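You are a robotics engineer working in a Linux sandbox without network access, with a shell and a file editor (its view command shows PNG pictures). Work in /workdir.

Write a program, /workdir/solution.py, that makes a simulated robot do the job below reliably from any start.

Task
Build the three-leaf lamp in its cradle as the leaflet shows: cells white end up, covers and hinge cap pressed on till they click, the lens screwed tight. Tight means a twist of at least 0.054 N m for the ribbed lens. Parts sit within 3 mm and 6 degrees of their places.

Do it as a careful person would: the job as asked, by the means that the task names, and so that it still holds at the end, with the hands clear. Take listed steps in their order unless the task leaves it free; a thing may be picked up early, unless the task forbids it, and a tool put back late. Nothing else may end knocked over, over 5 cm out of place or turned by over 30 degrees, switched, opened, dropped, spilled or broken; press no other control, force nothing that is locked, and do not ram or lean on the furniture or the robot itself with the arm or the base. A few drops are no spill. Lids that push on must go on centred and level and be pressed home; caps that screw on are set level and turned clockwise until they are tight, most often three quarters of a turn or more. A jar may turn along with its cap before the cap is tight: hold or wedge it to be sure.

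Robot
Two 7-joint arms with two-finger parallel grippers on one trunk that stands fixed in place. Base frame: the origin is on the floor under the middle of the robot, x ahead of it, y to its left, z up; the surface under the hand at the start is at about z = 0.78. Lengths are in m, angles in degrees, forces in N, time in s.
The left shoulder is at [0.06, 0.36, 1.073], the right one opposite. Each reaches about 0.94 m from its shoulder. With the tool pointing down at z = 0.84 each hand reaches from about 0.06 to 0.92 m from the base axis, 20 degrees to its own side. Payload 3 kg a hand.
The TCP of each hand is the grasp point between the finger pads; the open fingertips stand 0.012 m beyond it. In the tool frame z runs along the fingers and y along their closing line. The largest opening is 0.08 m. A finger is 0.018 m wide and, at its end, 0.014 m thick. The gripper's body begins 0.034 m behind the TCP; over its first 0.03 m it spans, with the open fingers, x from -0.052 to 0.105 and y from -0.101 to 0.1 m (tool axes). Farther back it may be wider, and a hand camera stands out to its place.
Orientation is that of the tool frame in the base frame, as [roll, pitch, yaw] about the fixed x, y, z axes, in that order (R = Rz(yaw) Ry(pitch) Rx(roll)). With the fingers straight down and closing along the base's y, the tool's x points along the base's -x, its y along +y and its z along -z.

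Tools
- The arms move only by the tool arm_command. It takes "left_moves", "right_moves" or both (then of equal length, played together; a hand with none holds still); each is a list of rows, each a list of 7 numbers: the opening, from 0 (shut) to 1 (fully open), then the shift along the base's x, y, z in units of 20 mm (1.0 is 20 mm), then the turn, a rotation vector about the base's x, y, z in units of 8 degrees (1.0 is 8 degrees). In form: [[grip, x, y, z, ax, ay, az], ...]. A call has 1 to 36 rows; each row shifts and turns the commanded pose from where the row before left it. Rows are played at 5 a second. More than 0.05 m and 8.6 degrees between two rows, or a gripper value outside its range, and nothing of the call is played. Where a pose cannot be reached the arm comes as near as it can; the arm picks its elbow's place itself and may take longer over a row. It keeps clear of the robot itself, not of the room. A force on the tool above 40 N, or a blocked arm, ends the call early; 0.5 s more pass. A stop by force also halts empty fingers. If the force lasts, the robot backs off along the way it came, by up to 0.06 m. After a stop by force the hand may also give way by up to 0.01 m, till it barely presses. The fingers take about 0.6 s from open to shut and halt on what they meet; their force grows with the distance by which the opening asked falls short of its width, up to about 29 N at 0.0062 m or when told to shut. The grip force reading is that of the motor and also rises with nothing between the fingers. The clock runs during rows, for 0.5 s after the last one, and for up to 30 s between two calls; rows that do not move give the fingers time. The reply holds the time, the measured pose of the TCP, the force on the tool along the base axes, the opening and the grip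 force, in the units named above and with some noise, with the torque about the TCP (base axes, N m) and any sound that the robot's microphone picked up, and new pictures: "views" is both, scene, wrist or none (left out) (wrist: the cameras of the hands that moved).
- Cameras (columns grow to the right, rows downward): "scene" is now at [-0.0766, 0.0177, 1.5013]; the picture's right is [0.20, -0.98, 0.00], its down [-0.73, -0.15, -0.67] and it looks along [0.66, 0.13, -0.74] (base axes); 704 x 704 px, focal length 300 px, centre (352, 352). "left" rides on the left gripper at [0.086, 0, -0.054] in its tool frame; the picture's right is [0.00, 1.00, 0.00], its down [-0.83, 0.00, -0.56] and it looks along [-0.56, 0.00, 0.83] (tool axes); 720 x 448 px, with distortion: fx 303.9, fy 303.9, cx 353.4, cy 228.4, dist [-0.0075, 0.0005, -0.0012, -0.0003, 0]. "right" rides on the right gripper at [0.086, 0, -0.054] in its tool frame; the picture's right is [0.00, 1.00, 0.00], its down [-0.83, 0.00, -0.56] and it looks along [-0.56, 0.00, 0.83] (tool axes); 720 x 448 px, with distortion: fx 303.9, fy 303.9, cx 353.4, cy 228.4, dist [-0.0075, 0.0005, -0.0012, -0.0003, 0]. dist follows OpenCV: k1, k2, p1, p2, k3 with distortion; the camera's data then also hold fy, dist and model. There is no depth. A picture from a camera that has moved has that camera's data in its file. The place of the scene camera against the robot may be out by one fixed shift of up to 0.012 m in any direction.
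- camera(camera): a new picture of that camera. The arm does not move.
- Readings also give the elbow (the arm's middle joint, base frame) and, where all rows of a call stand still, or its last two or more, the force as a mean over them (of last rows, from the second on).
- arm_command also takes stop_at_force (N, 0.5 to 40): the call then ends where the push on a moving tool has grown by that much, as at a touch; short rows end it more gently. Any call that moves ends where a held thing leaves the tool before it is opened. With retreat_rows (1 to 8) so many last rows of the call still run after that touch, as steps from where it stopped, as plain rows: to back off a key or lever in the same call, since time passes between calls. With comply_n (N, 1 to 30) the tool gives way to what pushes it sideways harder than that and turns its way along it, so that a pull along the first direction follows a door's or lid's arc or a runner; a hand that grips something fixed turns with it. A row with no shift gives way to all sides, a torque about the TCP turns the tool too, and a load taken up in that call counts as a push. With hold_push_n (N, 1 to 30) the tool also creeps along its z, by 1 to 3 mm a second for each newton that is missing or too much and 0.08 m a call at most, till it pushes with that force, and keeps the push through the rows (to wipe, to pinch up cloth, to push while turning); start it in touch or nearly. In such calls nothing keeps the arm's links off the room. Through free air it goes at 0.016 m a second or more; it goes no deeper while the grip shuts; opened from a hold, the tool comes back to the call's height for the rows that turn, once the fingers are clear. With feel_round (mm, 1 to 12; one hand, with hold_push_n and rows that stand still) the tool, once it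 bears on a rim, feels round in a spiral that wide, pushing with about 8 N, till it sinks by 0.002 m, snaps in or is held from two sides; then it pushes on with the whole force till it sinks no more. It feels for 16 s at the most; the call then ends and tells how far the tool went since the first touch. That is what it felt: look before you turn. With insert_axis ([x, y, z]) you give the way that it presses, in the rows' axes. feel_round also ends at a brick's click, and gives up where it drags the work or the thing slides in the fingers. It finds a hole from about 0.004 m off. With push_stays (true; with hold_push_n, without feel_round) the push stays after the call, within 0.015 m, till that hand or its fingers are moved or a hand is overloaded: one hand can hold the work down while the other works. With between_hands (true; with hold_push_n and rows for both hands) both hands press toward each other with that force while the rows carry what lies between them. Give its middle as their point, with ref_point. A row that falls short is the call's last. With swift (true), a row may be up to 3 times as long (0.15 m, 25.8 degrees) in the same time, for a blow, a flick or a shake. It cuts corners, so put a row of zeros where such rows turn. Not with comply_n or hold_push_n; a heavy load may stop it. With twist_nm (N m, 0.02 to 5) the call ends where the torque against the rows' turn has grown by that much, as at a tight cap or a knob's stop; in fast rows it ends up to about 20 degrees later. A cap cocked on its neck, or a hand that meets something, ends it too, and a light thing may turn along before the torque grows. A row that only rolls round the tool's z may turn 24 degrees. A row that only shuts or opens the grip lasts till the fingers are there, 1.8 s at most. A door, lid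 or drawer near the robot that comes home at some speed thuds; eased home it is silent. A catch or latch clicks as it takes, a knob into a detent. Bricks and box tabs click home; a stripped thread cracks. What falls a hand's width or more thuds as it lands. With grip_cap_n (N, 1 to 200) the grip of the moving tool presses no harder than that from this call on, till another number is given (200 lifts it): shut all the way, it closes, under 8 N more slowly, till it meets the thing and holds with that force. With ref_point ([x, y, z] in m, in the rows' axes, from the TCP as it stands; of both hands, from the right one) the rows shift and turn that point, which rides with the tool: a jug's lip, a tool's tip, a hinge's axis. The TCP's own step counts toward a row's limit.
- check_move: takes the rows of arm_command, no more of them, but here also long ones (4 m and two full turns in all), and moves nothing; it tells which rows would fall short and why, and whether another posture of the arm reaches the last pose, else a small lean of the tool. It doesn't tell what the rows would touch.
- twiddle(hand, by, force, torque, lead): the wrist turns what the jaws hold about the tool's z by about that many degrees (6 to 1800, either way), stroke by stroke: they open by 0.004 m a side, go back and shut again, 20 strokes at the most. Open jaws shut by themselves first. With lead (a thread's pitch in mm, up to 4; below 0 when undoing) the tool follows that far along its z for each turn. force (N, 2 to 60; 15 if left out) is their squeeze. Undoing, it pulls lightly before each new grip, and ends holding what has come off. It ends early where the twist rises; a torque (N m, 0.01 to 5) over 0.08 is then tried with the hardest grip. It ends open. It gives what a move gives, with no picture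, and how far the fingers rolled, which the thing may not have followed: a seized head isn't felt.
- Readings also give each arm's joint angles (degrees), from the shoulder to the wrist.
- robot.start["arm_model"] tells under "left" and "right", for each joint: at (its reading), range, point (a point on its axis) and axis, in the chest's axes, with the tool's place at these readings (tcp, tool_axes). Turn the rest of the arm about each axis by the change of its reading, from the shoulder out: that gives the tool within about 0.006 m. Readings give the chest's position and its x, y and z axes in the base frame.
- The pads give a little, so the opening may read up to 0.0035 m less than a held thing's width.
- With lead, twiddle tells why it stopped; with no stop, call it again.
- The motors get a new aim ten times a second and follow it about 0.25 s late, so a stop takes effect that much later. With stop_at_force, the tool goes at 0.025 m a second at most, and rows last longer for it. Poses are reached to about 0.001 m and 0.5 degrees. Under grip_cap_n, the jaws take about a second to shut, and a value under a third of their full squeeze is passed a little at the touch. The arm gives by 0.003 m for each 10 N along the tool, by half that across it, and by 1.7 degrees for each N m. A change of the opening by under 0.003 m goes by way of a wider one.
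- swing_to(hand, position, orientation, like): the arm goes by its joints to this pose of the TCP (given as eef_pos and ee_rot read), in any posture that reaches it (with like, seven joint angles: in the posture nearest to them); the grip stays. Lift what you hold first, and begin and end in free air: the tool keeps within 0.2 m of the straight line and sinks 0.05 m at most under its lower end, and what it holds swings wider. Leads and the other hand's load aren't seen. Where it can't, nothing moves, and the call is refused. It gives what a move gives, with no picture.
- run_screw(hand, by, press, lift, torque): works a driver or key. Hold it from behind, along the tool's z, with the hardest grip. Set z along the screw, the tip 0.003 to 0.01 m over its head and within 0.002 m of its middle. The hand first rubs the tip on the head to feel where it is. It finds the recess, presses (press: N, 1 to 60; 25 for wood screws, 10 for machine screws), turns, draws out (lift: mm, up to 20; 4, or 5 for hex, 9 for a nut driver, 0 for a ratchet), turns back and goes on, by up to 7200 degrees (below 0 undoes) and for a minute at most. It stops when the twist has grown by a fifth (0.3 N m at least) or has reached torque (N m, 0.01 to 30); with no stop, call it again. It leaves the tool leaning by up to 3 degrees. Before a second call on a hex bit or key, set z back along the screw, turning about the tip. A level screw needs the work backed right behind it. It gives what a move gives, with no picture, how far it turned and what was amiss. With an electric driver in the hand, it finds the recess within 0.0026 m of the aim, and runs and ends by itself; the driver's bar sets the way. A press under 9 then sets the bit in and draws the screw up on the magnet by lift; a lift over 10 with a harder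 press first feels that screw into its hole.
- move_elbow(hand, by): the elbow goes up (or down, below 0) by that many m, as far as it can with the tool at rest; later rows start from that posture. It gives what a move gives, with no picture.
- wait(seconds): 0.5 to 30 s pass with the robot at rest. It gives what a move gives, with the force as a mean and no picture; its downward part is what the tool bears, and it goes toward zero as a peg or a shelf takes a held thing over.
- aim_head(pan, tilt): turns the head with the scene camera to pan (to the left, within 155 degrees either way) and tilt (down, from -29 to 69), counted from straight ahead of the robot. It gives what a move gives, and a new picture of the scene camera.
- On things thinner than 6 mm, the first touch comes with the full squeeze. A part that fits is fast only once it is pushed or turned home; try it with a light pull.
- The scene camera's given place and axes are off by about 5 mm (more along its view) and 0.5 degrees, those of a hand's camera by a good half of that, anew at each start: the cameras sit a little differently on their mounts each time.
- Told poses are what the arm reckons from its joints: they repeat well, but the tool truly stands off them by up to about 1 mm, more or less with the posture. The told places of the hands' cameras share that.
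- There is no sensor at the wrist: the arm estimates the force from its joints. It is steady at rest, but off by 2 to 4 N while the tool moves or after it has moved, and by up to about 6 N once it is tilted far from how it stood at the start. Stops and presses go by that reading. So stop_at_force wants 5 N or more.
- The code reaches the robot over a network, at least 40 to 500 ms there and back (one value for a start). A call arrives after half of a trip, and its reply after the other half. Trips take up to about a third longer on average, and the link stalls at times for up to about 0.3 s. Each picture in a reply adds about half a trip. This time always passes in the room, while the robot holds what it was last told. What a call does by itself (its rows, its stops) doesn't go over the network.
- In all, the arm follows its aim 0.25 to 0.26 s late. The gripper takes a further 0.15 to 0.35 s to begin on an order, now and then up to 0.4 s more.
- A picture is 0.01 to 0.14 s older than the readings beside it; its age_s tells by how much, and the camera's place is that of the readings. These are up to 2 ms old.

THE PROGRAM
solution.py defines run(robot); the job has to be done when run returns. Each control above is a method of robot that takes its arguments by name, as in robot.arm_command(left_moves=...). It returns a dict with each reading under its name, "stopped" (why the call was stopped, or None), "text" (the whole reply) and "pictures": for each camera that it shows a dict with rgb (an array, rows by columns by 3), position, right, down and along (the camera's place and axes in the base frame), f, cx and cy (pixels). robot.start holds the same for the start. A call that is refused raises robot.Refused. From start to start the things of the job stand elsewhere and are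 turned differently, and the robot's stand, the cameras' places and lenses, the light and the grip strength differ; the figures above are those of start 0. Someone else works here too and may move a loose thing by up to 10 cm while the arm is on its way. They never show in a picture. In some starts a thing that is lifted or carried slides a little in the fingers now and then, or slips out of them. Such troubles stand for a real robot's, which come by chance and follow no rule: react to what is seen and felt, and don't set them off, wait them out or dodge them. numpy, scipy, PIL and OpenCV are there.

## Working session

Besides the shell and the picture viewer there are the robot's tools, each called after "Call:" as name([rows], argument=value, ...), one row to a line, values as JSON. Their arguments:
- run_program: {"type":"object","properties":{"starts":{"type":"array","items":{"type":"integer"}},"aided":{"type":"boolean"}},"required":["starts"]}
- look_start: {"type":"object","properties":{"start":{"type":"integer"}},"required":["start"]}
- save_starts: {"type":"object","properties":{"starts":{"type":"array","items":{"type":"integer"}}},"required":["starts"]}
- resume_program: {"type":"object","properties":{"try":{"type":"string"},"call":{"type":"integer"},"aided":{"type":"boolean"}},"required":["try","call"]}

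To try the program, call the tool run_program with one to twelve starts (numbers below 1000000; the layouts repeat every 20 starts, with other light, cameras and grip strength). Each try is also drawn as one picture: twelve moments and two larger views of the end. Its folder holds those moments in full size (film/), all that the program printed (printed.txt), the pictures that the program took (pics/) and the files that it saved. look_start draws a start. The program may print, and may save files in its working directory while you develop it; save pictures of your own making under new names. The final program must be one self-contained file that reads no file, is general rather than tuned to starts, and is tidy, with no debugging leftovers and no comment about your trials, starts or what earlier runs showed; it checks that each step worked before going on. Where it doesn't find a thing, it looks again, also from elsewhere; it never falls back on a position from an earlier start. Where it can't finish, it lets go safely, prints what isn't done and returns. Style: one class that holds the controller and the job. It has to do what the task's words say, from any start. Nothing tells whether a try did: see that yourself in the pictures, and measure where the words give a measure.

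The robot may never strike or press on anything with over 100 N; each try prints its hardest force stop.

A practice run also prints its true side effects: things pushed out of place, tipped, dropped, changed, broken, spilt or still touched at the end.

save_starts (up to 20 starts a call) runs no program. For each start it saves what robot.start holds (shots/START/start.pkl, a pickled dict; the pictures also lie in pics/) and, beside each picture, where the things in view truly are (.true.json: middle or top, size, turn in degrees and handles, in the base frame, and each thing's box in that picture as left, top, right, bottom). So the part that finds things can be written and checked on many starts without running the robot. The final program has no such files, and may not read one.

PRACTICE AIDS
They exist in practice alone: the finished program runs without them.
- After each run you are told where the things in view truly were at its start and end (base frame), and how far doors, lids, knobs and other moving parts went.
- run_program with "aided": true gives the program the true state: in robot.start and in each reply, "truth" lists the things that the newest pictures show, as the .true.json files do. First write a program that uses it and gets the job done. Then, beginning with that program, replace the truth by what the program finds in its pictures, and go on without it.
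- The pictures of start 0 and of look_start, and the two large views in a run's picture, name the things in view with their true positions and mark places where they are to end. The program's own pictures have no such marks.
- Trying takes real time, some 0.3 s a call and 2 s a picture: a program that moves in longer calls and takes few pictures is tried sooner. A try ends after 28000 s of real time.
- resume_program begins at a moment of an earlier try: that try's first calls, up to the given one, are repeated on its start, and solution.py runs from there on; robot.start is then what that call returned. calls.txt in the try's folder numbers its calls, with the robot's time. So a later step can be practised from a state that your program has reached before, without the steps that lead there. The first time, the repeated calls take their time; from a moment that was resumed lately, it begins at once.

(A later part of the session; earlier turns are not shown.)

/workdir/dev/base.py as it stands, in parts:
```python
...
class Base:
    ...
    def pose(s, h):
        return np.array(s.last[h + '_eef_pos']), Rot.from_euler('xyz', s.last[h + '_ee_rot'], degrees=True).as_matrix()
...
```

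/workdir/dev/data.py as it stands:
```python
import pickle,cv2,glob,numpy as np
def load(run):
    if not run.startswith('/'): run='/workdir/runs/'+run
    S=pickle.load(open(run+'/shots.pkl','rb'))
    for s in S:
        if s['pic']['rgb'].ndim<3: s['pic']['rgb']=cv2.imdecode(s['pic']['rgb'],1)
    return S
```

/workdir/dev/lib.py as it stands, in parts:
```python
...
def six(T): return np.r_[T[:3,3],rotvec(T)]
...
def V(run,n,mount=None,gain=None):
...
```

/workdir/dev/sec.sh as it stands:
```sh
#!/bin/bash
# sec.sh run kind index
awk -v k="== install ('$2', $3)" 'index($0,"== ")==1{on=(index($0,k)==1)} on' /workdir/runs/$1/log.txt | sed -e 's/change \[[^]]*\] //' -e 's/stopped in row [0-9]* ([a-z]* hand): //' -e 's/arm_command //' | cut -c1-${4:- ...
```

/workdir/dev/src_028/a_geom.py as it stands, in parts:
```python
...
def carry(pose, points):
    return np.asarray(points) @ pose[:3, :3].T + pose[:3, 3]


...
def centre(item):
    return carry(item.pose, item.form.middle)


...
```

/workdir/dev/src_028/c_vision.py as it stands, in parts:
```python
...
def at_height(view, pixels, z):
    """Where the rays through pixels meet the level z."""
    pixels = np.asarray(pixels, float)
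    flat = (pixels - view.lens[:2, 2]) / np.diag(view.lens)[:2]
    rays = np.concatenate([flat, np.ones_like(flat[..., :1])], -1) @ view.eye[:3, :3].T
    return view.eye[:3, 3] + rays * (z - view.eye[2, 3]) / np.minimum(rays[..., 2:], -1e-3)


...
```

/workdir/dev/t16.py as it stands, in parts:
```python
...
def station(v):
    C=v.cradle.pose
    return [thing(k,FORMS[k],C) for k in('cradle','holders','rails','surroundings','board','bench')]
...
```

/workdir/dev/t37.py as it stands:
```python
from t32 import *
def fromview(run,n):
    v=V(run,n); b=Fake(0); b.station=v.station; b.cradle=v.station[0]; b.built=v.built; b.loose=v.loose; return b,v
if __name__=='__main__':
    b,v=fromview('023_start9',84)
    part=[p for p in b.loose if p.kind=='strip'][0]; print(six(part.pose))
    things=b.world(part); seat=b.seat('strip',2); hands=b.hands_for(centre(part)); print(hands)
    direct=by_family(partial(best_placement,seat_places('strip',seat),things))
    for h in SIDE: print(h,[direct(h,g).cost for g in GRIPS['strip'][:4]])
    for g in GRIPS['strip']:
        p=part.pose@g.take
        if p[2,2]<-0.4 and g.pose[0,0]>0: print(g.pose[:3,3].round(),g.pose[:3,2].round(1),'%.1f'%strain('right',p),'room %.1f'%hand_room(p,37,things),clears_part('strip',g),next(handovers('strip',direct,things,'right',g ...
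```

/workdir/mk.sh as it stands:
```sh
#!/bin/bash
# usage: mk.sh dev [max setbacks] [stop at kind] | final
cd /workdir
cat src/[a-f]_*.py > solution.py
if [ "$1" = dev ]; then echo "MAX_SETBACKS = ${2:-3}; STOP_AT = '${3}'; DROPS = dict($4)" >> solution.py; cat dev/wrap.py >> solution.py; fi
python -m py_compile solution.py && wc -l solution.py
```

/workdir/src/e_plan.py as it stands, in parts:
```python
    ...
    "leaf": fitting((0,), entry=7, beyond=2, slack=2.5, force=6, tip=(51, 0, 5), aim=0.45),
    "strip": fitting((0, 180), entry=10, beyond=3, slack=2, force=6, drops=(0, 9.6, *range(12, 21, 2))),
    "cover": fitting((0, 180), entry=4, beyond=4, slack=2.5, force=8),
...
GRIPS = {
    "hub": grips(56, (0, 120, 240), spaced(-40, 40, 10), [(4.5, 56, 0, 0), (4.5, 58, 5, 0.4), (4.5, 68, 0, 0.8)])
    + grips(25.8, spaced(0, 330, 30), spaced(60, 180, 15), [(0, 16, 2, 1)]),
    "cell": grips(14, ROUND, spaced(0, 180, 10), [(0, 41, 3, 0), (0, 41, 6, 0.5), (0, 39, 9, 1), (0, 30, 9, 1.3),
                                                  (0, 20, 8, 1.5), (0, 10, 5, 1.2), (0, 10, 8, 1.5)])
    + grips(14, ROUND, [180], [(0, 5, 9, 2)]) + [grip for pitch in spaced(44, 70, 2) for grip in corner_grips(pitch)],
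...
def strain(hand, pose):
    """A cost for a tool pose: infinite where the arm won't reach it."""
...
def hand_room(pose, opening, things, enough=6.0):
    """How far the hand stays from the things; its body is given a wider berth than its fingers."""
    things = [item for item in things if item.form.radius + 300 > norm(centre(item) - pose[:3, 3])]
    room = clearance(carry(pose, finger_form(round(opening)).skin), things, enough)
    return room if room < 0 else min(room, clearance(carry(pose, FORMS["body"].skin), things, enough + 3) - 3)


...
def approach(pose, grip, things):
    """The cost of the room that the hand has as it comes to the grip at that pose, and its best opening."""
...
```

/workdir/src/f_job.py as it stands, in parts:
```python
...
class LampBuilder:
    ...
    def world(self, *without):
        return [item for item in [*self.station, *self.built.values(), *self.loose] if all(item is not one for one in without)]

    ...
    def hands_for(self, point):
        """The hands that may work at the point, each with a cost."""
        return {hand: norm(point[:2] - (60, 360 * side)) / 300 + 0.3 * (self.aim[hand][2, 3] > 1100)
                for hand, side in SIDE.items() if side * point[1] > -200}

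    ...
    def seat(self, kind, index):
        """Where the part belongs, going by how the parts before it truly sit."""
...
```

View /workdir/v/a.png

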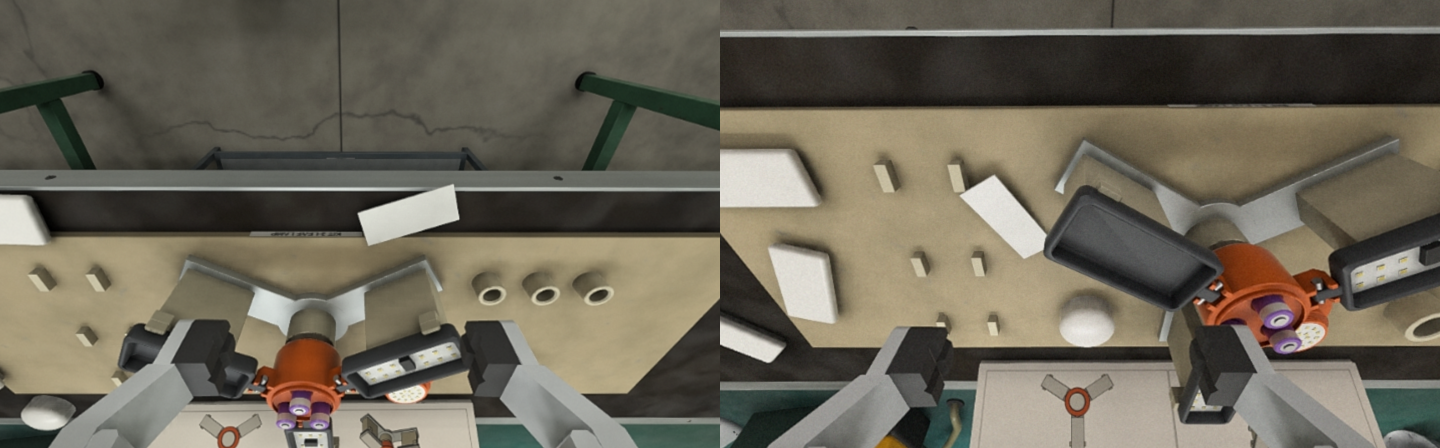

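```bash
cd /workdir/dev; python - <<'E'
from lib import *
for run,n,pts in (('028_start18',95,[(200,236),(200,190),(200,172),(600,236),(600,190),(600,172)]),('023_start9',84,[(100,107),(100,36),(100,30),(600,104),(600,32),(600,27)])):
    v=V(run,n); B=v.station[0].pose; print(six(B), v.eye[:3,3])
    for p in pts: print(p, carry(inv(B),at_height(v,p,B[2,3]-8)))
E
ls /workdir/shots | head -30; cat /workdir/shots/9/pics/000_scene.true.json | head -c 1500
```

```text
[550.53 149.7  787.2    0.     0.     0.02] [312.68 187.21 985.44]
(200, 236) [-89.93 -88.98  -8.  ]
(200, 190) [-132.61  -77.04   -8.  ]
(200, 172) [-147.19  -72.96   -8.  ]
(600, 236) [-90.2  245.34  -8.  ]
(600, 190) [-133.07  225.57   -8.  ]
(600, 172) [-147.71  218.82   -8.  ]
[650.5    0.04 787.     0.     0.    -0.09] [ 510.26 -103.27  981.35]
(100, 107) [ -95.13 -264.02   -8.  ]
(100, 36) [-133.13 -246.08   -8.  ]
(100, 30) [-135.96 -244.75   -8.  ]
(600, 104) [-96.52  51.93  -8.  ]
(600, 32) [-134.67   34.51   -8.  ]
(600, 27) [-137.     33.45   -8.  ]
0
1
10
11
12
13
14
15
16
17
18
19
2
3
4
5
6
7
8
9
{"time_s": 0.0, "things": [{"name": "orange hub", "centre": [0.739, 0.21, 0.825], "size": [0.079, 0.07, 0.075], "yaw": -70.0, "tilt": 0, "foot_top_z": [0.788, 0.863], "box": [290, 322, 312, 342]}, {"name": "purple cell", "centre": [0.689, 0.285, 0.813], "size": [0.014, 0.014, 0.05], "yaw": -35.0, "tilt": 0, "foot_top_z": [0.788, 0.838], "box": [275, 340, 282, 353]}, {"name": "grey leaf", "centre": [0.587, 0.386, 0.794], "size": [0.097, 0.04, 0.013], "yaw": 138.0, "tilt": 9, "foot_top_z": [0.78, 0.807], "box": [228, 361, 256, 382]}, {"name": "light strip", "centre": [0.597, -0.205, 0.8], "size": [0.074, 0.03, 0.005], "yaw": -90.0, "tilt": 0, "foot_top_z": [0.797, 0.802], "box": [408, 368, 432, 375]}, {"name":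 "purple cell", "centre": [0.603, 0.2, 0.813], "size": [0.014, 0.014, 0.05], "yaw": -90.0, "tilt": 0, "foot_top_z": [0.788, 0.838], "box": [295, 358, 301, 367]}, {"name": "grey leaf", "centre": [0.761, 0.397, 0.792], "size": [0.097, 0.04, 0.013], "yaw": 32.0, "tilt": 8, "foot_top_z": [0.78, 0.804], "box": [246, 328, 262, 345]}, {"name": "light strip", "centre": [0.675, -0.205, 0.8], "size": [0.074, 0.03, 0.005], "yaw": -90.0, "tilt": 0, "foot_top_z": [0.797, 0.802], "box": [406, 352, 428, 358]}, {"name": "purple cell", "centre": [0.603, 0.155, 0.813], "size": [0.014, 0.014, 0.05], "yaw": -90.0, "tilt": 0, "foot_top_z": [0.788, 0.838], "box": [309, 358, 314, 368]}, {"name": "grey leaf", "centre": [0.8, 0.314, 0.794], "size": [0.097, 0.04, 0.013], "yaw": -9.0, "tilt": 8, "fo
```

```bash
cd /workdir/dev; cat > t46.py <<'E'
from t37 import *
for run,n in (('028_start18',95),('023_start9',84)):
    b,v=fromview(run,n)
    part=[p for p in b.loose if p.kind=='strip'][0]; print(six(inv(b.cradle.pose)@part.pose),part.pose[2,:3], part.merit)
    print(carry(inv(b.cradle.pose)@part.pose,[(x,y,0.8) for x in(-37,37) for y in(-15,15)]))
    print([t for t in v.truth if 'strip' in t['name']])
    things=b.world(part); seat=b.seat('strip',2); hands=b.hands_for(centre(part))
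    h=min(hands,key=hands.get); R=[]
    for g in GRIPS['strip']:
        p=part.pose@g.take
        if p[2,2]<-0.4 and strain(h,p)<9: R.append((hand_room(p,min(g.width+7,80),things),g,p))
    for r,g,p in sorted(R,key=lambda e:-e[0])[:5]: print('%.1f'%r,g.width,g.pose[:3,3].round(),g.pose[:3,2].round(1),'%.1f'%approach(p,g,things)[0],[(t.kind,round(hand_room(p,min(g.width+7,80),[t]),1)) for t in things if hand_room(p,min(g.width+7,80),[t])<3])
E
python t46.py
```

```text
[-114.45   81.33   -0.39 -140.47  104.24  -13.97] [ 0.08 -0.16 -0.98] 0.7
[[-110.62  121.06   -1.79]
 [-138.92  112.29   -6.51]
 [ -89.7    50.33    4.16]
 [-118.     41.56   -0.56]]
[{'name': 'light strip', 'centre': [0.437, 0.231, 0.784], 'size': [0.074, 0.03, 0.005], 'yaw': -74.0, 'tilt': 171, 'foot_top_z': [0.776, 0.792]}, {'name': 'light strip', 'centre': [0.636, 0.149, 0.862], 'size': [0.074, 0.03, 0.005], 'yaw': 180.0, 'tilt': 0, 'foot_top_z': [0.86, 0.865]}, {'name': 'light strip', 'centre': [0.509, 0.226, 0.862], 'size': [0.074, 0.03, 0.005], 'yaw': -60.0, 'tilt': 0, 'foot_top_z': [0.86, 0.865]}]
-0.0 74 [ -0. -10. -10.] [-0.  -0.2  1. ] inf [('cradle', -3.4), ('board', 0.5), ('bench', -0.0), ('leaf', -4.1), ('strip', -1.5)]
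-0.0 74 [ -0. -10. -10.] [-0.  -0.2  1. ] inf [('board', 0.5), ('bench', -0.0)]
-0.0 74 [ -0. -12.  -8.] [-0. -0.  1.] inf [('cradle', -8.3), ('board', 0.3), ('bench', -0.0), ('leaf', -4.2), ('strip', -2.9)]
-0.0 74 [ -0. -12.  -8.] [-0.  0.  1.] inf [('cradle', 1.5), ('board', 0.3), ('bench', -0.0), ('leaf', -2.0)]
-0.1 30 [24. -0. -8.] [0. 0. 1.] inf [('cradle', -15.9), ('board', -0.0), ('bench', 0.8), ('rails', -0.1), ('leaf', -4.2), ('strip', -3.6)]
[ -18.51 -149.38    7.67   44.23 -166.54    3.27] [ 0.14 -0.   -0.99] 0.7
[[  20.66 -144.28    1.79]
 [   5.77 -118.24    1.72]
 [ -42.98 -180.64   12.03]
 [ -57.87 -154.6    11.96]]
[{'name': 'light strip', 'centre': [0.736, 0.0, 0.862], 'size': [0.074, 0.03, 0.005], 'yaw': 179.0, 'tilt': 0, 'foot_top_z': [0.86, 0.865]}, {'name': 'light strip', 'centre': [0.608, 0.075, 0.862], 'size': [0.074, 0.03, 0.005], 'yaw': -60.0, 'tilt': 0, 'foot_top_z': [0.86, 0.865]}, {'name': 'light strip', 'centre': [0.633, -0.15, 0.791], 'size': [0.074, 0.03, 0.005], 'yaw': 30.0, 'tilt': 173, 'foot_top_z': [0.784, 0.799]}]
-0.1 30 [-3.  0. -8.] [0.3 0.  0.9] inf [('cradle', -15.9), ('board', -0.1), ('hub', -2.2), ('leaf', -4.4)]
-0.1 30 [-3. -0. -8.] [0.3 0.  0.9] inf [('cradle', -15.9), ('board', -0.1), ('hub', -2.2), ('leaf', -5.2), ('lens', -14.1)]
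-0.2 30 [10.  0. -6.] [0.3 0.  0.9] inf [('cradle', -15.6), ('board', -0.2), ('hub', 0.2), ('leaf', -3.8)]
-0.2 30 [10. -0. -6.] [0.3 0.  0.9] inf [('cradle', -15.6), ('board', -0.2), ('hub', -0.3), ('leaf', -3.8), ('lens', -8.5)]
-0.2 30 [-11.   0.  -6.] [-0.2  0.   1. ] inf [('cradle', -14.3), ('board', -0.2), ('leaf', -3.7)]
```

```bash
cd /workdir; ./mk.sh dev 3
```

```text
1901 solution.py
```

Call:
run_program(starts=[18,9,12,21], aided=true)

```text
start 18: the program ran to its end; ended at 930 s after 448 calls; force stops 0; side effects: none; picture: runs/029_start18/film.png
truly, at the start (base frame, m): orange hub middle [0.639, 0.36, 0.825], turned -70.0 degrees; purple cell middle [0.488, 0.383, 0.813], turned 164.0 degrees; grey leaf middle [0.474, 0.528, 0.794], turned -77.0 degrees; light strip middle [0.497, -0.055, 0.8], turned -90.0 degrees; purple cell middle [0.503, 0.35, 0.813], turned -90.0 degrees; grey leaf middle [0.575, 0.465, 0.794], turned 90.0 degrees; light strip middle [0.575, -0.055, 0.8], turned -90.0 degrees; purple cell middle [0.559, 0.291, 0.813], turned 95.0 degrees; grey leaf middle [0.656, 0.538, 0.793], turned -112.0 degrees; light strip middle [0.653, -0.055, 0.8], turned -90.0 degrees; opal cover middle [0.438, -0.092, 0.788], turned 88.0 degrees; opal cover middle [0.548, -0.249, 0.792], turned 127.0 degrees; opal cover middle [0.64, -0.251, 0.792], turned 93.0 degrees; orange hinge cap middle [0.643, 0.246, 0.801], turned -90.0 degrees; ribbed lens middle [0.739, -0.212, 0.793], turned 29.0 degrees; lamp cradle middle [0.572, 0.15, 0.825], turned -90.0 degrees
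truly, at the end (base frame, m): orange hub middle [0.548, 0.156, 0.833], turned 30.0 degrees; grey leaf middle [0.631, 0.15, 0.863], turned -1.0 degrees; grey leaf middle [0.511, 0.082, 0.863], turned -120.0 degrees; grey leaf middle [0.512, 0.22, 0.863], turned 120.0 degrees; opal cover middle [0.508, 0.077, 0.872], turned 60.0 degrees; opal cover middle [0.638, 0.149, 0.872], turned -1.0 degrees; opal cover middle [0.509, 0.225, 0.872], turned 121.0 degrees; orange hinge cap middle [0.551, 0.15, 0.881], turned -60.0 degrees; ribbed lens middle [0.551, 0.15, 0.901], turned 109.0 degrees; battery middle [0.488, -0.481, 0.793], turned -4.0 degrees; driver board middle [0.509, -0.5, 0.786], turned to -0.0 degrees (shut 0.0, open 170.0); driver board middle [0.481, -0.598, 0.786], turned to -0.0 degrees (shut 0.0, open 170.0); battery middle [0.509, -0.616, 0.793], turned -173.0 degrees; battery middle [0.563, -0.592, 0.793], turned 9.0 degrees; driver board middle [0.562, -0.482, 0.786], turned to -0.0 degrees (shut 0.0, open 170.0); battery middle [0.587, -0.504, 0.793], turned 174.0 degrees
truly, parts that move: battery lead turns from 0 (shut) to 110 (open) degrees: -0 at the start, -0 to -0 on the way, 0 at the end; green press button slides from 0 (shut) to 5 (open) mm: -0 at the start, -0 to -0 on the way, -0 at the end; driver board turns from 0 (shut) to 170 (open) degrees: -0 at the start, -0 to -0 on the way, -0 at the end; driver board turns from 0 (shut) to 170 (open) degrees: -0 at the start, -0 to -0 on the way, -0 at the end; driver board turns from 0 (shut) to 170 (open) degrees: -0 at the start, -0 to -0 on the way, -0 at the end; driver board turns from 0 (shut) to 170 (open) degrees: -0 at the start, -0 to -0 on the way, -0 at the end
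setback: the right hand finds no way to put the strip down
the lamp is built

start 9: the program ran to its end; ended at 651 s after 411 calls; force stops 0; side effects: none; picture: runs/029_start9/film.png
truly, at the start (base frame, m): orange hub middle [0.739, 0.21, 0.825], turned -70.0 degrees; purple cell middle [0.689, 0.285, 0.813], turned -35.0 degrees; grey leaf middle [0.587, 0.386, 0.794], turned 138.0 degrees; light strip middle [0.597, -0.205, 0.8], turned -90.0 degrees; purple cell middle [0.603, 0.2, 0.813], turned -90.0 degrees; grey leaf middle [0.761, 0.397, 0.792], turned 32.0 degrees; light strip middle [0.675, -0.205, 0.8], turned -90.0 degrees; purple cell middle [0.603, 0.155, 0.813], turned -90.0 degrees; grey leaf middle [0.8, 0.314, 0.794], turned -9.0 degrees; light strip middle [0.753, -0.205, 0.8], turned -90.0 degrees; opal cover middle [0.597, -0.322, 0.794], turned -90.0 degrees; opal cover middle [0.773, -0.448, 0.786], turned -137.0 degrees; opal cover middle [0.696, -0.33, 0.794], turned -18.0 degrees; orange hinge cap middle [0.743, 0.096, 0.801], turned -90.0 degrees; ribbed lens middle [0.743, -0.092, 0.801], turned -90.0 degrees; lamp cradle middle [0.672, 0.0, 0.825], turned -90.0 degrees
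truly, at the end (base frame, m): orange hub middle [0.648, 0.006, 0.833], turned 30.0 degrees; grey leaf middle [0.611, -0.068, 0.863], turned -120.0 degrees; grey leaf middle [0.612, 0.07, 0.863], turned 120.0 degrees; grey leaf middle [0.731, 0.0, 0.863], turned -1.0 degrees; opal cover middle [0.737, 0.0, 0.872], turned 180.0 degrees; opal cover middle [0.608, -0.073, 0.872], turned -120.0 degrees; opal cover middle [0.608, 0.075, 0.872], turned 121.0 degrees; orange hinge cap middle [0.651, 0.0, 0.881], turned -61.0 degrees; ribbed lens middle [0.651, 0.0, 0.901], turned -114.0 degrees; battery middle [0.588, -0.63, 0.793], turned -4.0 degrees; driver board middle [0.609, -0.65, 0.786], turned to -0.0 degrees (shut 0.0, open 170.0); driver board middle [0.662, -0.632, 0.786], turned to -0.0 degrees (shut 0.0, open 170.0)
truly, parts that move: battery lead turns from 0 (shut) to 110 (open) degrees: -0 at the start, -0 to -0 on the way, 0 at the end; green press button slides from 0 (shut) to 5 (open) mm: -0 at the start, -0 to -0 on the way, -0 at the end; driver board turns from 0 (shut) to 170 (open) degrees: -0 at the start, -0 to -0 on the way, -0 at the end; driver board turns from 0 (shut) to 170 (open) degrees: -0 at the start, -0 to -0 on the way, -0 at the end; driver board turns from 0 (shut) to 170 (open) degrees: -0 at the start, -0 to -0 on the way, -0 at the end
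the lamp is built

start 12: the program ran to its end; ended at 655 s after 406 calls; force stops 0; side effects: none; picture: runs/029_start12/film.png
truly, at the start (base frame, m): orange hub middle [0.689, 0.21, 0.825], turned -70.0 degrees; purple cell middle [0.553, 0.245, 0.813], turned -90.0 degrees; grey leaf middle [0.515, 0.325, 0.794], turned 106.0 degrees; light strip middle [0.547, -0.205, 0.8], turned -90.0 degrees; purple cell middle [0.553, 0.2, 0.813], turned -90.0 degrees; grey leaf middle [0.625, 0.315, 0.794], turned 90.0 degrees; light strip middle [0.625, -0.205, 0.8], turned -90.0 degrees; purple cell middle [0.553, 0.155, 0.813], turned -90.0 degrees; grey leaf middle [0.814, 0.386, 0.787], turned -126.0 degrees; light strip middle [0.703, -0.205, 0.8], turned -90.0 degrees; opal cover middle [0.522, -0.395, 0.79], turned 178.0 degrees; opal cover middle [0.626, -0.288, 0.794], turned -179.0 degrees; opal cover middle [0.626, -0.403, 0.792], turned 119.0 degrees; orange hinge cap middle [0.693, 0.096, 0.801], turned -90.0 degrees; ribbed lens middle [0.799, -0.317, 0.793], turned -98.0 degrees; lamp cradle middle [0.622, 0.0, 0.825], turned -90.0 degrees
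truly, at the end (base frame, m): orange hub middle [0.598, 0.006, 0.833], turned 29.0 degrees; grey leaf middle [0.681, 0.0, 0.863], turned 0.0 degrees; grey leaf middle [0.561, -0.068, 0.863], turned -120.0 degrees; grey leaf middle [0.562, 0.07, 0.863], turned 120.0 degrees; opal cover middle [0.558, -0.073, 0.872], turned -120.0 degrees; opal cover middle [0.688, 0.0, 0.872], turned 180.0 degrees; opal cover middle [0.558, 0.075, 0.872], turned 120.0 degrees; orange hinge cap middle [0.601, 0.0, 0.881], turned -121.0 degrees; ribbed lens middle [0.601, 0.0, 0.901], turned -55.0 degrees; battery middle [0.538, -0.63, 0.793], turned -4.0 degrees; driver board middle [0.559, -0.65, 0.786], turned to -0.0 degrees (shut 0.0, open 170.0); driver board middle [0.612, -0.632, 0.786], turned to -0.0 degrees (shut 0.0, open 170.0); driver board middle [0.532, -0.748, 0.786], turned to -0.0 degrees (shut 0.0, open 170.0); battery middle [0.637, -0.654, 0.793], turned 174.0 degrees; battery middle [0.559, -0.766, 0.793], turned -173.0 degrees
truly, parts that move: battery lead turns from 0 (shut) to 110 (open) degrees: -0 at the start, -0 to -0 on the way, -0 at the end; green press button slides from 0 (shut) to 5 (open) mm: -0 at the start, -0 to -0 on the way, -0 at the end; driver board turns from 0 (shut) to 170 (open) degrees: -0 at the start, -0 to -0 on the way, -0 at the end; driver board turns from 0 (shut) to 170 (open) degrees: -0 at the start, -0 to -0 on the way, -0 at the end; driver board turns from 0 (shut) to 170 (open) degrees: -0 at the start, -0 to -0 on the way, -0 at the end; driver board turns from 0 (shut) to 170 (open) degrees: -0 at the start, -0 to -0 on the way, -0 at the end
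the lamp is built

start 21: the program ran to its end; ended at 879 s after 420 calls; force stops 0; side effects: none; picture: runs/029_start21/film.png
truly, at the start (base frame, m): orange hub middle [0.739, 0.21, 0.825], turned -70.0 degrees; purple cell middle [0.603, 0.245, 0.813], turned -90.0 degrees; grey leaf middle [0.634, 0.314, 0.794], turned -16.0 degrees; light strip middle [0.597, -0.205, 0.8], turned -90.0 degrees; purple cell middle [0.603, 0.2, 0.813], turned -90.0 degrees; grey leaf middle [0.676, 0.43, 0.786], turned -133.0 degrees; light strip middle [0.675, -0.205, 0.8], turned -90.0 degrees; purple cell middle [0.627, 0.143, 0.813], turned -19.0 degrees; grey leaf middle [0.778, 0.32, 0.794], turned -145.0 degrees; light strip middle [0.753, -0.205, 0.8], turned -90.0 degrees; opal cover middle [0.564, -0.321, 0.794], turned -20.0 degrees; opal cover middle [0.675, -0.322, 0.794], turned -90.0 degrees; opal cover middle [0.703, -0.466, 0.786], turned 123.0 degrees; orange hinge cap middle [0.743, 0.096, 0.801], turned -90.0 degrees; ribbed lens middle [0.743, -0.092, 0.801], turned -90.0 degrees; lamp cradle middle [0.672, 0.0, 0.825], turned -90.0 degrees
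truly, at the end (base frame, m): orange hub middle [0.648, 0.005, 0.833], turned 30.0 degrees; grey leaf middle [0.612, 0.069, 0.863], turned 120.0 degrees; grey leaf middle [0.73, -0.001, 0.863], turned -1.0 degrees; grey leaf middle [0.611, -0.069, 0.863], turned -120.0 degrees; opal cover middle [0.608, -0.074, 0.872], turned 60.0 degrees; opal cover middle [0.737, -0.001, 0.872], turned 180.0 degrees; opal cover middle [0.608, 0.075, 0.872], turned 120.0 degrees; orange hinge cap middle [0.651, -0.001, 0.881], turned -119.0 degrees; ribbed lens middle [0.651, -0.001, 0.901], turned -113.0 degrees; battery middle [0.588, -0.631, 0.793], turned -4.0 degrees; driver board middle [0.609, -0.65, 0.786], turned to -0.0 degrees (shut 0.0, open 170.0); driver board middle [0.662, -0.632, 0.786], turned to -0.0 degrees (shut 0.0, open 170.0)
truly, parts that move: battery lead turns from 0 (shut) to 110 (open) degrees: -0 at the start, -0 to -0 on the way, -0 at the end; green press button slides from 0 (shut) to 5 (open) mm: -0 at the start, -0 to -0 on the way, -0 at the end; driver board turns from 0 (shut) to 170 (open) degrees: -0 at the start, -0 to -0 on the way, -0 at the end; driver board turns from 0 (shut) to 170 (open) degrees: -0 at the start, -0 to -0 on the way, -0 at the end; driver board turns from 0 (shut) to 170 (open) degrees: -0 at the start, -0 to -0 on the way, -0 at the end
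setback: the cap is not where it was
the lamp is built
```

```bash
cd /workdir; python dev/sum.py 029; dev/sec.sh 029_start18 strip 2 200 | head -40; dev/sec.sh 029_start9 strip 1 200;  dev/sec.sh 029_start9 cap 0 200
```

```text
029_start12 [] SSS_S | rolled ['714.0', '2.0'] | worst misfit 1.8 1.4 merit 0.53 end call 406 t 655.4 cpu 108
029_start18 ['cell,1:press', 'strip,1:SETBACK the right hand finds no way to put the strip down ca', 'strip,1:set down'] SSS_S | rolled ['709.0', '2.0'] | worst misfit 1.2 1.4 merit 0.56 end call 448 t 929.5 cpu 107
029_start21 ['cap,0:SETBACK the cap is not where it was call 354 v 121'] SSS_S | rolled ['714.0', '3.0'] | worst misfit 1.4 1.2 merit 0.50 end call 420 t 879.0 cpu 106
029_start9 [] SSS_S | rolled ['714.0', '2.0'] | worst misfit 1.2 1.2 merit 0.55 end call 411 t 651.0 cpu 100
== install ('strip', 2) call 291 t 551.7 cpu 82 v 99 snaps 0
  located v101 strip 1.17 flat (548.8 -143.5 787.6 | yaw 90.2 tilt 0.0) e-t [-0.2 -0.5 -0.8] y-90.0 t0
  plan direct right cost 8.58 grip [ 0.   0.  13.8] [-0. -0. -1.] cam 0.0 twist [0. 0. 0.] w 8 open 22 drop 0 cpu 1
   #300 right [ 550.4 -143.7  802.4] F [1.2, -0.2, 2.0] w 0.0221 stop: F heard: None
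  grasp v102 (548.8 -143.7 787.7 | yaw 90.2 tilt 0.0) e-t [-0.2 -0.7 -0.7] y-90.0 t0 width 6.9
   held v103 to place (-0.5 2.0 38.5 | yaw -0.1 tilt 0.3) e-t [-0.7 -0.5  0.7] y59.0 t0 bias [-0.9 -0.6 -0.7] hub [-0.   0.   0.1]
   held v104 to place (0.5 0.2 15.8 | yaw 0.2 tilt 0.5) e-t [-0.8 -0.4 -0. ] y60.0 t0 bias [-1.1 -0.4 -0.8] hub [-0.   0.1  0.1]
   held v105 to place (0.6 0.1 12.6 | yaw 0.2 tilt 0.3) e-t [-0.8 -0.5  0.8] y60.0 t1 bias [-1.1 -0.4 -0.9] hub [-0.   0.1  0.2]
   #310 right [508.6  76.4 874.1] F [0.6, -0.5, 1.7] w 0.0069 stop: F heard: None
   held v106 to place (0.7 0.5 0.3 | yaw 0.2 tilt 0.6) e-t [-0.5 -0.8  0.4] y60.0 t0 bias [-0.9 -0.7 -1.1] hub [0.  0.1 0. ]
  inspect v107 0.93 (-0.3 0.1 0.4 | yaw -0.0 tilt 0.2) misfit 0.3 0.6 e-t [-1.  -0.5  0.6] y60.0 t0 bias [-0.9 -0.2 -0.7] hub [0.2 0.1 0. ]
== install ('strip', 1) call 229 t 328.5 cpu 67 v 81 snaps 0
  located v83 strip 1.18 flat (675.9 -205.1 796.3 | yaw 90.0 tilt 0.1) e-t [ 0.9 -0.1 -1.1] y-90.0 t0
  plan direct right cost 6.80 grip [-0.   0.   4.8] [ 0.  0. -1.] cam -1.0 twist [0. 0. 0.] w 30 open 44 drop 20 cpu 3
   #238 right [ 674.2 -204.7  802.2] F [1.2, -0.3, 0.4] w 0.044 stop: None heard: None
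  grasp v84 (674.8 -204.9 797.2 | yaw 90.0 tilt 0.0) e-t [-0.2  0.1 -0.2] y-90.0 t0 width 28.8
   held v85 to place (0.2 -0.4 49.3 | yaw -0.5 tilt 4.1) e-t [-0.4 -0.2  0.9] y-60.0 t4 bias [0. 0. 0.] hub [-0.7  0.3  0. ]
   held v86 to place (0.1 -0.2 26.1 | yaw -0.2 tilt 0.2) e-t [ 0.2 -0.5  0.7] y-60.0 t0 bias [ 0. -0. -0.] hub [-0.6  0.1  0.1]
   held v87 to place (1.1 -0.2 23.4 | yaw -0.2 tilt 0.6) e-t [-0.4 -0.6  0.9] y-60.0 t1 bias [-0.1 -0.1 -0. ] hub [-0.5  0.  -0.1]
   #248 right [607.3  74.9 883.1] F [0.2, 1.3, -0.5] w 0.0288 stop: None heard: None
   held v88 to place (0.6 0.3 20.5 | yaw -0.2 tilt 0.5) e-t [-0.6 -0.3  0.1] y-60.0 t0 bias [-0.2 -0.2 -0. ] hub [-0.3 -0.1 -0. ]
  inspect v89 0.83 (0.5 -0.8 -0.1 | yaw 0.1 tilt 0.5) misfit 1.0 0.2 e-t [-1.1  1.1 -0.4] y-59.0 t0 bias [-0.1  0.3 -0.2] hub [-0.7  0.4 -1.3]
== install ('cap', 0) call 349 t 482.3 cpu 89 v 121 snaps 3
  located v123 cap 0.92 flat (743.3 95.9 786.9 | yaw 2.0 tilt 0.0) e-t [ 0.3 -0.1 -0.9] y-90.0 t0
  plan direct left cost 3.64 grip [ 0. -0. 20.] [-0.  0. -1.] cam 1.0 twist [-0.  0.  0.] w 53.8 open 68 drop 5 cpu 2
   #360 left [742.4  95.6 808.6] F [-0.2, -0.2, 2.2] w 0.068 stop: None heard: None
  grasp v124 (742.3 95.8 787.7 | yaw 102.6 tilt 0.1) e-t [-0.7 -0.2 -0.1] y-90.0 t0 width 53.6
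   held v125 to place (-0.3 -0.7 42.6 | yaw 0.1 tilt 0.2) e-t [-0.   0.2  1.1] y-58.0 t1 bias [0.6 0.3 0.1] hub [-0.4  0.3 -0.1]
   held v126 to place (0.3 -0.4 19.4 | yaw 1.8 tilt 0.2) e-t [ 0.3  0.1 -0.1] y-58.0 t0 bias [ 0.5  0.4 -0.1] hub [-0.4  0.3 -0.1]
   held v127 to place (0.0 -0.3 16.7 | yaw 1.0 tilt 0.2) e-t [ 0.3 -0.1  0.2] y-60.0 t0 bias [ 0.6  0.3 -0.4] hub [-0.4  0.3 -0.1]
   #370 left [650.5  -0.1 893.3] F [-0.9, -0.4, 0.2] w 0.0536 stop: None heard: None
   held v128 to place (-0.0 0.1 4.6 | yaw 0.8 tilt 0.3) e-t [0.1 0.5 0.1] y-61.0 t1 bias [ 0.7  0.3 -0.6] hub [-0.4  0.3 -0.1]
  inspect v129 0.70 (-0.2 0.2 0.7 | yaw -0.1 tilt 0.7) misfit 0.6 1.2 e-t [0.1 0.1 0.2] y-61.0 t0 bias [ 0.5 -0.  -0.5] hub [-0.4  0.3 -0.1]
```

```bash
cd /workdir; dev/sec.sh 029_start18 strip 1 220 | head -40; grep -h "plan " runs/029_*/log.txt | grep "w 30\|w 8 \|w 12 " | cut -c1-150
```

```text
== install ('strip', 1) call 239 t 452.7 cpu 73 v 85 snaps 0
  located v87 strip 1.24 flat (496.4 -54.8 796.9 | yaw 90.0 tilt 0.1) e-t [-0.6  0.2 -0.5] y-90.0 t0
  plan direct right cost 6.69 grip [-0.   0.   4.8] [ 0.  0. -1.] cam -1.0 twist [0. 0. 0.] w 30 open 44 drop 20 cpu 1
   #249 right [497.  -52.8 801.6] F [-0.3, -0.9, 0.1] w 0.0439 stop: None heard: None
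  grasp v88 (497.3 -53.6 796.5 | yaw 90.1 tilt 0.1) e-t [ 0.3  1.4 -0.9] y-90.0 t0 width 29.0
   held v89 to place (-1.8 0.1 49.8 | yaw 0.4 tilt 3.9) e-t [-0.4 -0.2 -0. ] y-60.0 t4 bias [0. 0. 0.] hub [-0.4  1.1  0.5]
  SETBACK the right hand finds no way to put the strip down call 254 v 89
  set down
   held v90 to place (0.7 3.1 42.6 | yaw -0.2 tilt 2.5) e-t [0.7 1.2 1.4] y-90.0 t2 bias [0. 0. 0.] hub [-0.4  1.1  0.5]
   #263 right [ 550.9 -141.5  802. ] F [-0.3, -1.4, 1.4] w 0.029 stop: F heard: None
   at (550.8 -142.9 797.7 | yaw 90.1 tilt 3.9)
== install ('strip', 1) call 265 t 506.5 cpu 77 v 90 snaps 0
  located v92 strip 1.17 flat (654.3 -54.9 796.9 | yaw 90.1 tilt 0.0) e-t [ 1.3  0.1 -0.5] y-90.0 t0
  plan direct right cost 6.84 grip [-0.   0.   4.8] [ 0.  0. -1.] cam -1.0 twist [0. 0. 0.] w 30 open 44 drop 20 cpu 2
   #274 right [653.8 -54.7 802.7] F [-0.2, -0.7, 1.6] w 0.0439 stop: None heard: None
  grasp v93 (653.4 -54.4 797.6 | yaw 90.1 tilt 0.0) e-t [0.4 0.6 0.2] y-90.0 t0 width 29.0
   held v94 to place (-1.0 0.0 49.4 | yaw -0.1 tilt 3.4) e-t [-0.2  0.2  1.6] y-60.0 t3 bias [0. 0. 0.] hub [-0.7  1.1  0.3]
   held v95 to place (-0.3 0.9 26.0 | yaw 0.9 tilt 0.1) e-t [-0.3 -0.6  1.2] y-59.0 t0 bias [-0.9 -0.2 -0.1] hub [-0.3  0.9  0.5]
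   held v96 to place (-0.4 0.4 23.1 | yaw 0.4 tilt 0.2) e-t [-0.8 -0.5  1.3] y-60.0 t0 bias [-1.2 -0.5 -0.2] hub [-0.3  0.5  0.4]
   held v97 to place (0.5 0.3 22.9 | yaw -0.2 tilt 0.2) e-t [-1.1 -0.6  1.1] y-60.0 t0 bias [-1.3 -0.5 -0.3] hub [-0.1  0.3  0.4]
   #286 right [508.2 225.7 883.8] F [0.1, -1.6, 1.7] w 0.029 stop: None heard: None
   held v98 to place (0.7 0.8 20.8 | yaw -0.7 tilt 0.6) e-t [-0.7 -0.6  1. ] y-61.0 t0 bias [-1.3 -0.5 -0.3] hub [-0.2  0.4  0.6]
  inspect v99 0.89 (0.6 0.3 0.4 | yaw -0.4 tilt 0.3) misfit 0.9 0.6 e-t [-0.8  0.5  0.7] y-60.0 t0 bias [-1.4 -0.2 -0.4] hub [-0.1  0.2 -0.1]
  plan direct right cost 6.78 grip [-0.   0.   4.8] [ 0.  0. -1.] cam -1.0 twist [0. 0. 0.] w 30 open 44 drop 20 cpu 2
  plan direct right cost 6.47 grip [ 0.  -0.   4.8] [-0.  0. -1.] cam 1.0 twist [0. 0. 0.] w 30 open 44 drop 20 cpu 1
  plan direct right cost 6.89 grip [-0.   0.   4.8] [ 0.  0. -1.] cam -1.0 twist [0. 0. 0.] w 30 open 44 drop 20 cpu 2
  plan direct left cost 6.92 grip [ 0.  -0.   4.8] [-0.  0. -1.] cam 1.0 twist [0. 0. 0.] w 30 open 44 drop 20 cpu 3
  plan direct right cost 6.69 grip [-0.   0.   4.8] [ 0.  0. -1.] cam -1.0 twist [0. 0. 0.] w 30 open 44 drop 20 cpu 1
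  plan direct right cost 6.84 grip [-0.   0.   4.8] [ 0.  0. -1.] cam -1.0 twist [0. 0. 0.] w 30 open 44 drop 20 cpu 2
  plan direct right cost 8.58 grip [ 0.   0.  13.8] [-0. -0. -1.] cam 0.0 twist [0. 0. 0.] w 8 open 22 drop 0 cpu 1
  plan direct right cost 6.88 grip [-0.   0.   4.8] [ 0.  0. -1.] cam -1.0 twist [0. 0. 0.] w 30 open 44 drop 20 cpu 1
  plan direct right cost 6.79 grip [-0.   0.   4.8] [ 0.  0. -1.] cam -1.0 twist [0. 0. 0.] w 30 open 44 drop 20 cpu 3
  plan direct right cost 7.10 grip [-0.   0.   4.8] [ 0.  0. -1.] cam -1.0 twist [0. 0. 0.] w 30 open 44 drop 20 cpu 2
  plan direct right cost 6.80 grip [-0.   0.   4.8] [ 0.  0. -1.] cam -1.0 twist [0. 0. 0.] w 30 open 44 drop 20 cpu 2
  plan direct right cost 6.80 grip [-0.   0.   4.8] [ 0.  0. -1.] cam -1.0 twist [0. 0. 0.] w 30 open 44 drop 20 cpu 3
  plan direct right cost 7.02 grip [-0.   0.   4.8] [ 0.  0. -1.] cam -1.0 twist [0. 0. 0.] w 30 open 44 drop 20 cpu 2
```

```bash
cd /workdir; sed -i 's/drops=(0, 9.6, \*range(12, 21, 2))/drops=(0, 9.6, *range(12, 27, 2))/' src/e_plan.py; ./mk.sh dev 6 '' 'hub=0.3,cell=0.2,leaf=0.2,strip=0.3,cover=0.2,cap=0.5,lens=0.5,n=1,seed=1'
```

```text
1901 solution.py
```

Call:
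run_program(starts=[22,24,25,27], aided=true)

```text
start 22: the program ran to its end; ended at 958 s after 552 calls; force stops 0; side effects: none; picture: runs/030_start22/film.png
truly, at the start (base frame, m): orange hub middle [0.639, 0.16, 0.825], turned -70.0 degrees; purple cell middle [0.521, 0.344, 0.805], turned -85.0 degrees; grey leaf middle [0.713, 0.328, 0.791], turned -98.0 degrees; light strip middle [0.497, -0.255, 0.8], turned -90.0 degrees; purple cell middle [0.511, 0.131, 0.813], turned -100.0 degrees; grey leaf middle [0.575, 0.265, 0.794], turned 90.0 degrees; light strip middle [0.575, -0.255, 0.8], turned -90.0 degrees; purple cell middle [0.524, 0.088, 0.813], turned 2.0 degrees; grey leaf middle [0.653, 0.265, 0.794], turned 90.0 degrees; light strip middle [0.653, -0.255, 0.8], turned -90.0 degrees; opal cover middle [0.462, -0.454, 0.791], turned 93.0 degrees; opal cover middle [0.575, -0.372, 0.794], turned -90.0 degrees; opal cover middle [0.671, -0.396, 0.794], turned -84.0 degrees; orange hinge cap middle [0.643, 0.046, 0.801], turned -90.0 degrees; ribbed lens middle [0.643, -0.142, 0.801], turned -90.0 degrees; lamp leaflet middle [0.818, -0.057, 0.913], turned -92.0 degrees
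truly, at the end (base frame, m): orange hub middle [0.548, -0.045, 0.833], turned 30.0 degrees; grey leaf middle [0.512, 0.018, 0.863], turned 119.0 degrees; grey leaf middle [0.631, -0.05, 0.863], turned 1.0 degrees; grey leaf middle [0.511, -0.119, 0.863], turned -121.0 degrees; opal cover middle [0.638, -0.05, 0.872], turned 1.0 degrees; opal cover middle [0.509, 0.024, 0.872], turned -61.0 degrees; opal cover middle [0.508, -0.125, 0.872], turned -121.0 degrees; orange hinge cap middle [0.551, -0.051, 0.881], turned -82.0 degrees; ribbed lens middle [0.602, -0.098, 0.801], turned -97.0 degrees; lamp cradle middle [0.572, -0.05, 0.825], turned -90.0 degrees; beige kit board middle [0.575, -0.05, 0.796], turned -90.0 degrees; lamp leaflet middle [0.818, -0.057, 0.913], turned -92.0 degrees; green press button middle [0.846, -0.391, 0.857], slid to -0.0 (shut 0.0, open 0.005)
truly, parts that move: battery lead turns from 0 (shut) to 110 (open) degrees: -0 at the start, -0 to -0 on the way, -0 at the end; green press button slides from 0 (shut) to 5 (open) mm: -0 at the start, -0 to -0 on the way, -0 at the end
setback: the strip slipped out of the fingers
setback: the strip slipped out of the fingers
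setback: the strip slipped out of the fingers
setback: the cap slipped out of the fingers
setback: the lens slipped out of the fingers
setback: no hand can get at the lens
setback: no hand can get at the lens
setback: no hand can get at the lens
setback: no hand can get at the lens
setback: no hand can get at the lens
dev stop

start 24: the program ran to its end; ended at 1254 s after 666 calls; force stops 0; side effects: none; picture: runs/030_start24/film.png
truly, at the start (base frame, m): orange hub middle [0.628, 0.16, 0.825], turned -86.0 degrees; purple cell middle [0.637, 0.25, 0.813], turned -156.0 degrees; grey leaf middle [0.497, 0.315, 0.793], turned -74.0 degrees; light strip middle [0.547, -0.255, 0.8], turned -90.0 degrees; purple cell middle [0.553, 0.15, 0.813], turned -90.0 degrees; grey leaf middle [0.657, 0.387, 0.786], turned 2.0 degrees; light strip middle [0.625, -0.255, 0.8], turned -90.0 degrees; purple cell middle [0.553, 0.105, 0.813], turned -90.0 degrees; grey leaf middle [0.773, 0.304, 0.792], turned -41.0 degrees; light strip middle [0.703, -0.255, 0.8], turned -90.0 degrees; opal cover middle [0.57, -0.505, 0.786], turned 150.0 degrees; opal cover middle [0.714, -0.351, 0.794], turned 87.0 degrees; opal cover middle [0.747, -0.444, 0.791], turned 166.0 degrees; orange hinge cap middle [0.693, 0.046, 0.801], turned -90.0 degrees; ribbed lens middle [0.521, -0.372, 0.801], turned -60.0 degrees; lamp cradle middle [0.622, -0.05, 0.825], turned -90.0 degrees
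truly, at the end (base frame, m): orange hub middle [0.598, -0.045, 0.833], turned 30.0 degrees; grey leaf middle [0.561, -0.119, 0.863], turned -120.0 degrees; grey leaf middle [0.681, -0.05, 0.863], turned -1.0 degrees; grey leaf middle [0.562, 0.019, 0.863], turned 120.0 degrees; opal cover middle [0.688, -0.05, 0.872], turned 180.0 degrees; opal cover middle [0.558, 0.025, 0.872], turned 120.0 degrees; opal cover middle [0.558, -0.124, 0.872], turned -120.0 degrees; orange hinge cap middle [0.601, -0.05, 0.881], turned -52.0 degrees; ribbed lens middle [0.601, -0.05, 0.901], turned -29.0 degrees; battery middle [0.538, -0.68, 0.793], turned -4.0 degrees; driver board middle [0.559, -0.7, 0.786], turned to -0.0 degrees (shut 0.0, open 170.0); driver board middle [0.612, -0.682, 0.786], turned to -0.0 degrees (shut 0.0, open 170.0)
truly, parts that move: battery lead turns from 0 (shut) to 110 (open) degrees: -0 at the start, -0 to -0 on the way, -0 at the end; green press button slides from 0 (shut) to 5 (open) mm: -0 at the start, -0 to -0 on the way, -0 at the end; driver board turns from 0 (shut) to 170 (open) degrees: -0 at the start, -0 to -0 on the way, -0 at the end; driver board turns from 0 (shut) to 170 (open) degrees: -0 at the start, -0 to -0 on the way, -0 at the end
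setback: the hub slipped out of the fingers
setback: the leaf slipped out of the fingers
setback: the fingers did not shut on the leaf as they should
setback: the fingers did not shut on the leaf as they should
setback: the hands find no way to pass the leaf on
setback: the leaf does not show in the fingers as it should
setback: the strip slipped out of the fingers
setback: the strip slipped out of the fingers
setback: the cap slipped out of the fingers
the lamp is built

start 25: the program ran to its end; ended at 370 s after 150 calls; force stops 0; side effects: none; picture: runs/030_start25/film.png
truly, at the start (base frame, m): orange hub middle [0.639, 0.26, 0.825], turned -70.0 degrees; purple cell middle [0.503, 0.295, 0.813], turned -90.0 degrees; grey leaf middle [0.472, 0.436, 0.794], turned 58.0 degrees; light strip middle [0.497, -0.155, 0.8], turned -90.0 degrees; purple cell middle [0.503, 0.25, 0.813], turned -90.0 degrees; grey leaf middle [0.575, 0.365, 0.794], turned 90.0 degrees; light strip middle [0.575, -0.155, 0.8], turned -90.0 degrees; purple cell middle [0.524, 0.204, 0.813], turned 100.0 degrees; grey leaf middle [0.728, 0.403, 0.786], turned 94.0 degrees; light strip middle [0.653, -0.155, 0.8], turned -90.0 degrees; opal cover middle [0.497, -0.272, 0.794], turned -90.0 degrees; opal cover middle [0.575, -0.272, 0.794], turned -90.0 degrees; opal cover middle [0.644, -0.357, 0.791], turned 97.0 degrees; orange hinge cap middle [0.643, 0.146, 0.801], turned -90.0 degrees; ribbed lens middle [0.748, -0.226, 0.793], turned -103.0 degrees; lamp cradle middle [0.572, 0.05, 0.825], turned -90.0 degrees
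truly, at the end (base frame, m): orange hub middle [0.547, 0.056, 0.833], turned 29.0 degrees; purple cell middle [0.536, 0.051, 0.857], turned -160.0 degrees; grey leaf middle [0.472, 0.436, 0.794], turned 58.0 degrees; light strip middle [0.497, -0.155, 0.8], turned -90.0 degrees; purple cell middle [0.574, 0.101, 0.795], turned -90.0 degrees; grey leaf middle [0.575, 0.365, 0.794], turned 90.0 degrees; light strip middle [0.575, -0.155, 0.8], turned -90.0 degrees; purple cell middle [0.558, 0.064, 0.857], turned 89.0 degrees; grey leaf middle [0.728, 0.403, 0.786], turned 94.0 degrees; light strip middle [0.653, -0.155, 0.8], turned -90.0 degrees; opal cover middle [0.497, -0.272, 0.794], turned -90.0 degrees; opal cover middle [0.575, -0.272, 0.794], turned -90.0 degrees; opal cover middle [0.644, -0.357, 0.791], turned 97.0 degrees; orange hinge cap middle [0.643, 0.146, 0.801], turned -90.0 degrees; ribbed lens middle [0.748, -0.226, 0.793], turned -103.0 degrees; lamp cradle middle [0.572, 0.05, 0.825], turned -90.0 degrees
truly, parts that move: battery lead turns from 0 (shut) to 110 (open) degrees: -0 at the start, -0 to -0 on the way, -0 at the end
setback: the cell slipped out of the fingers
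setback: no hand can get at the cell
setback: no hand can get at the cell
setback: no hand can get at the cell
setback: no hand can get at the cell
setback: no hand can get at the cell
dev stop

start 27: the program ran to its end; ended at 917 s after 411 calls; force stops 0; side effects: tl leaf1 on the floor; picture: runs/030_start27/film.png
truly, at the start (base frame, m): orange hub middle [0.639, 0.16, 0.825], turned -70.0 degrees; purple cell middle [0.503, 0.195, 0.813], turned -90.0 degrees; grey leaf middle [0.477, 0.326, 0.794], turned -129.0 degrees; light strip middle [0.497, -0.255, 0.8], turned -90.0 degrees; purple cell middle [0.503, 0.15, 0.813], turned -90.0 degrees; grey leaf middle [0.585, 0.328, 0.794], turned -73.0 degrees; light strip middle [0.575, -0.255, 0.8], turned -90.0 degrees; purple cell middle [0.535, 0.099, 0.813], turned 118.0 degrees; grey leaf middle [0.678, 0.332, 0.794], turned -102.0 degrees; light strip middle [0.653, -0.255, 0.8], turned -90.0 degrees; opal cover middle [0.459, -0.371, 0.794], turned -5.0 degrees; opal cover middle [0.617, -0.504, 0.786], turned 167.0 degrees; opal cover middle [0.721, -0.336, 0.791], turned -18.0 degrees; orange hinge cap middle [0.643, 0.046, 0.801], turned -90.0 degrees; ribbed lens middle [0.558, -0.424, 0.801], turned -54.0 degrees; green press button middle [0.846, -0.391, 0.857], slid to -0.0 (shut 0.0, open 0.005)
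truly, at the end (base frame, m): orange hub middle [0.547, -0.045, 0.833], turned 30.0 degrees; grey leaf middle [0.141, -0.231, 0.006], turned 24.0 degrees; light strip middle [0.497, -0.255, 0.8], turned -90.0 degrees; grey leaf middle [0.63, -0.05, 0.863], turned 0.0 degrees; light strip middle [0.575, -0.255, 0.8], turned -90.0 degrees; grey leaf middle [0.511, 0.018, 0.863], turned 120.0 degrees; light strip middle [0.653, -0.255, 0.8], turned -90.0 degrees; opal cover middle [0.459, -0.371, 0.794], turned -5.0 degrees; opal cover middle [0.617, -0.504, 0.786], turned 167.0 degrees; opal cover middle [0.721, -0.336, 0.791], turned -18.0 degrees; orange hinge cap middle [0.643, 0.046, 0.801], turned -90.0 degrees; ribbed lens middle [0.558, -0.424, 0.801], turned -54.0 degrees; green press button middle [0.846, -0.391, 0.857], slid to -0.0 (shut 0.0, open 0.005); thin nylon block middle [0.855, -0.478, 0.84], turned -78.0 degrees; air hose middle [0.983, -0.467, 0.913]; thick nylon block middle [0.983, -0.466, 0.848], turned -78.0 degrees
truly, parts that move: green press button slides from 0 (shut) to 5 (open) mm: -0 at the start, -0 to -0 on the way, -0 at the end; battery lead turns from 0 (shut) to 110 (open) degrees: -0 at the start, -0 to -0 on the way, -0 at the end
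setback: the hub slipped out of the fingers
setback: the leaf slipped out of the fingers
setback: the leaf slipped out of the fingers
setback: no hand can get at the leaf
setback: no hand can get at the leaf
setback: no hand can get at the leaf
setback: no hand can get at the leaf
setback: no hand can get at the leaf
dev stop
```

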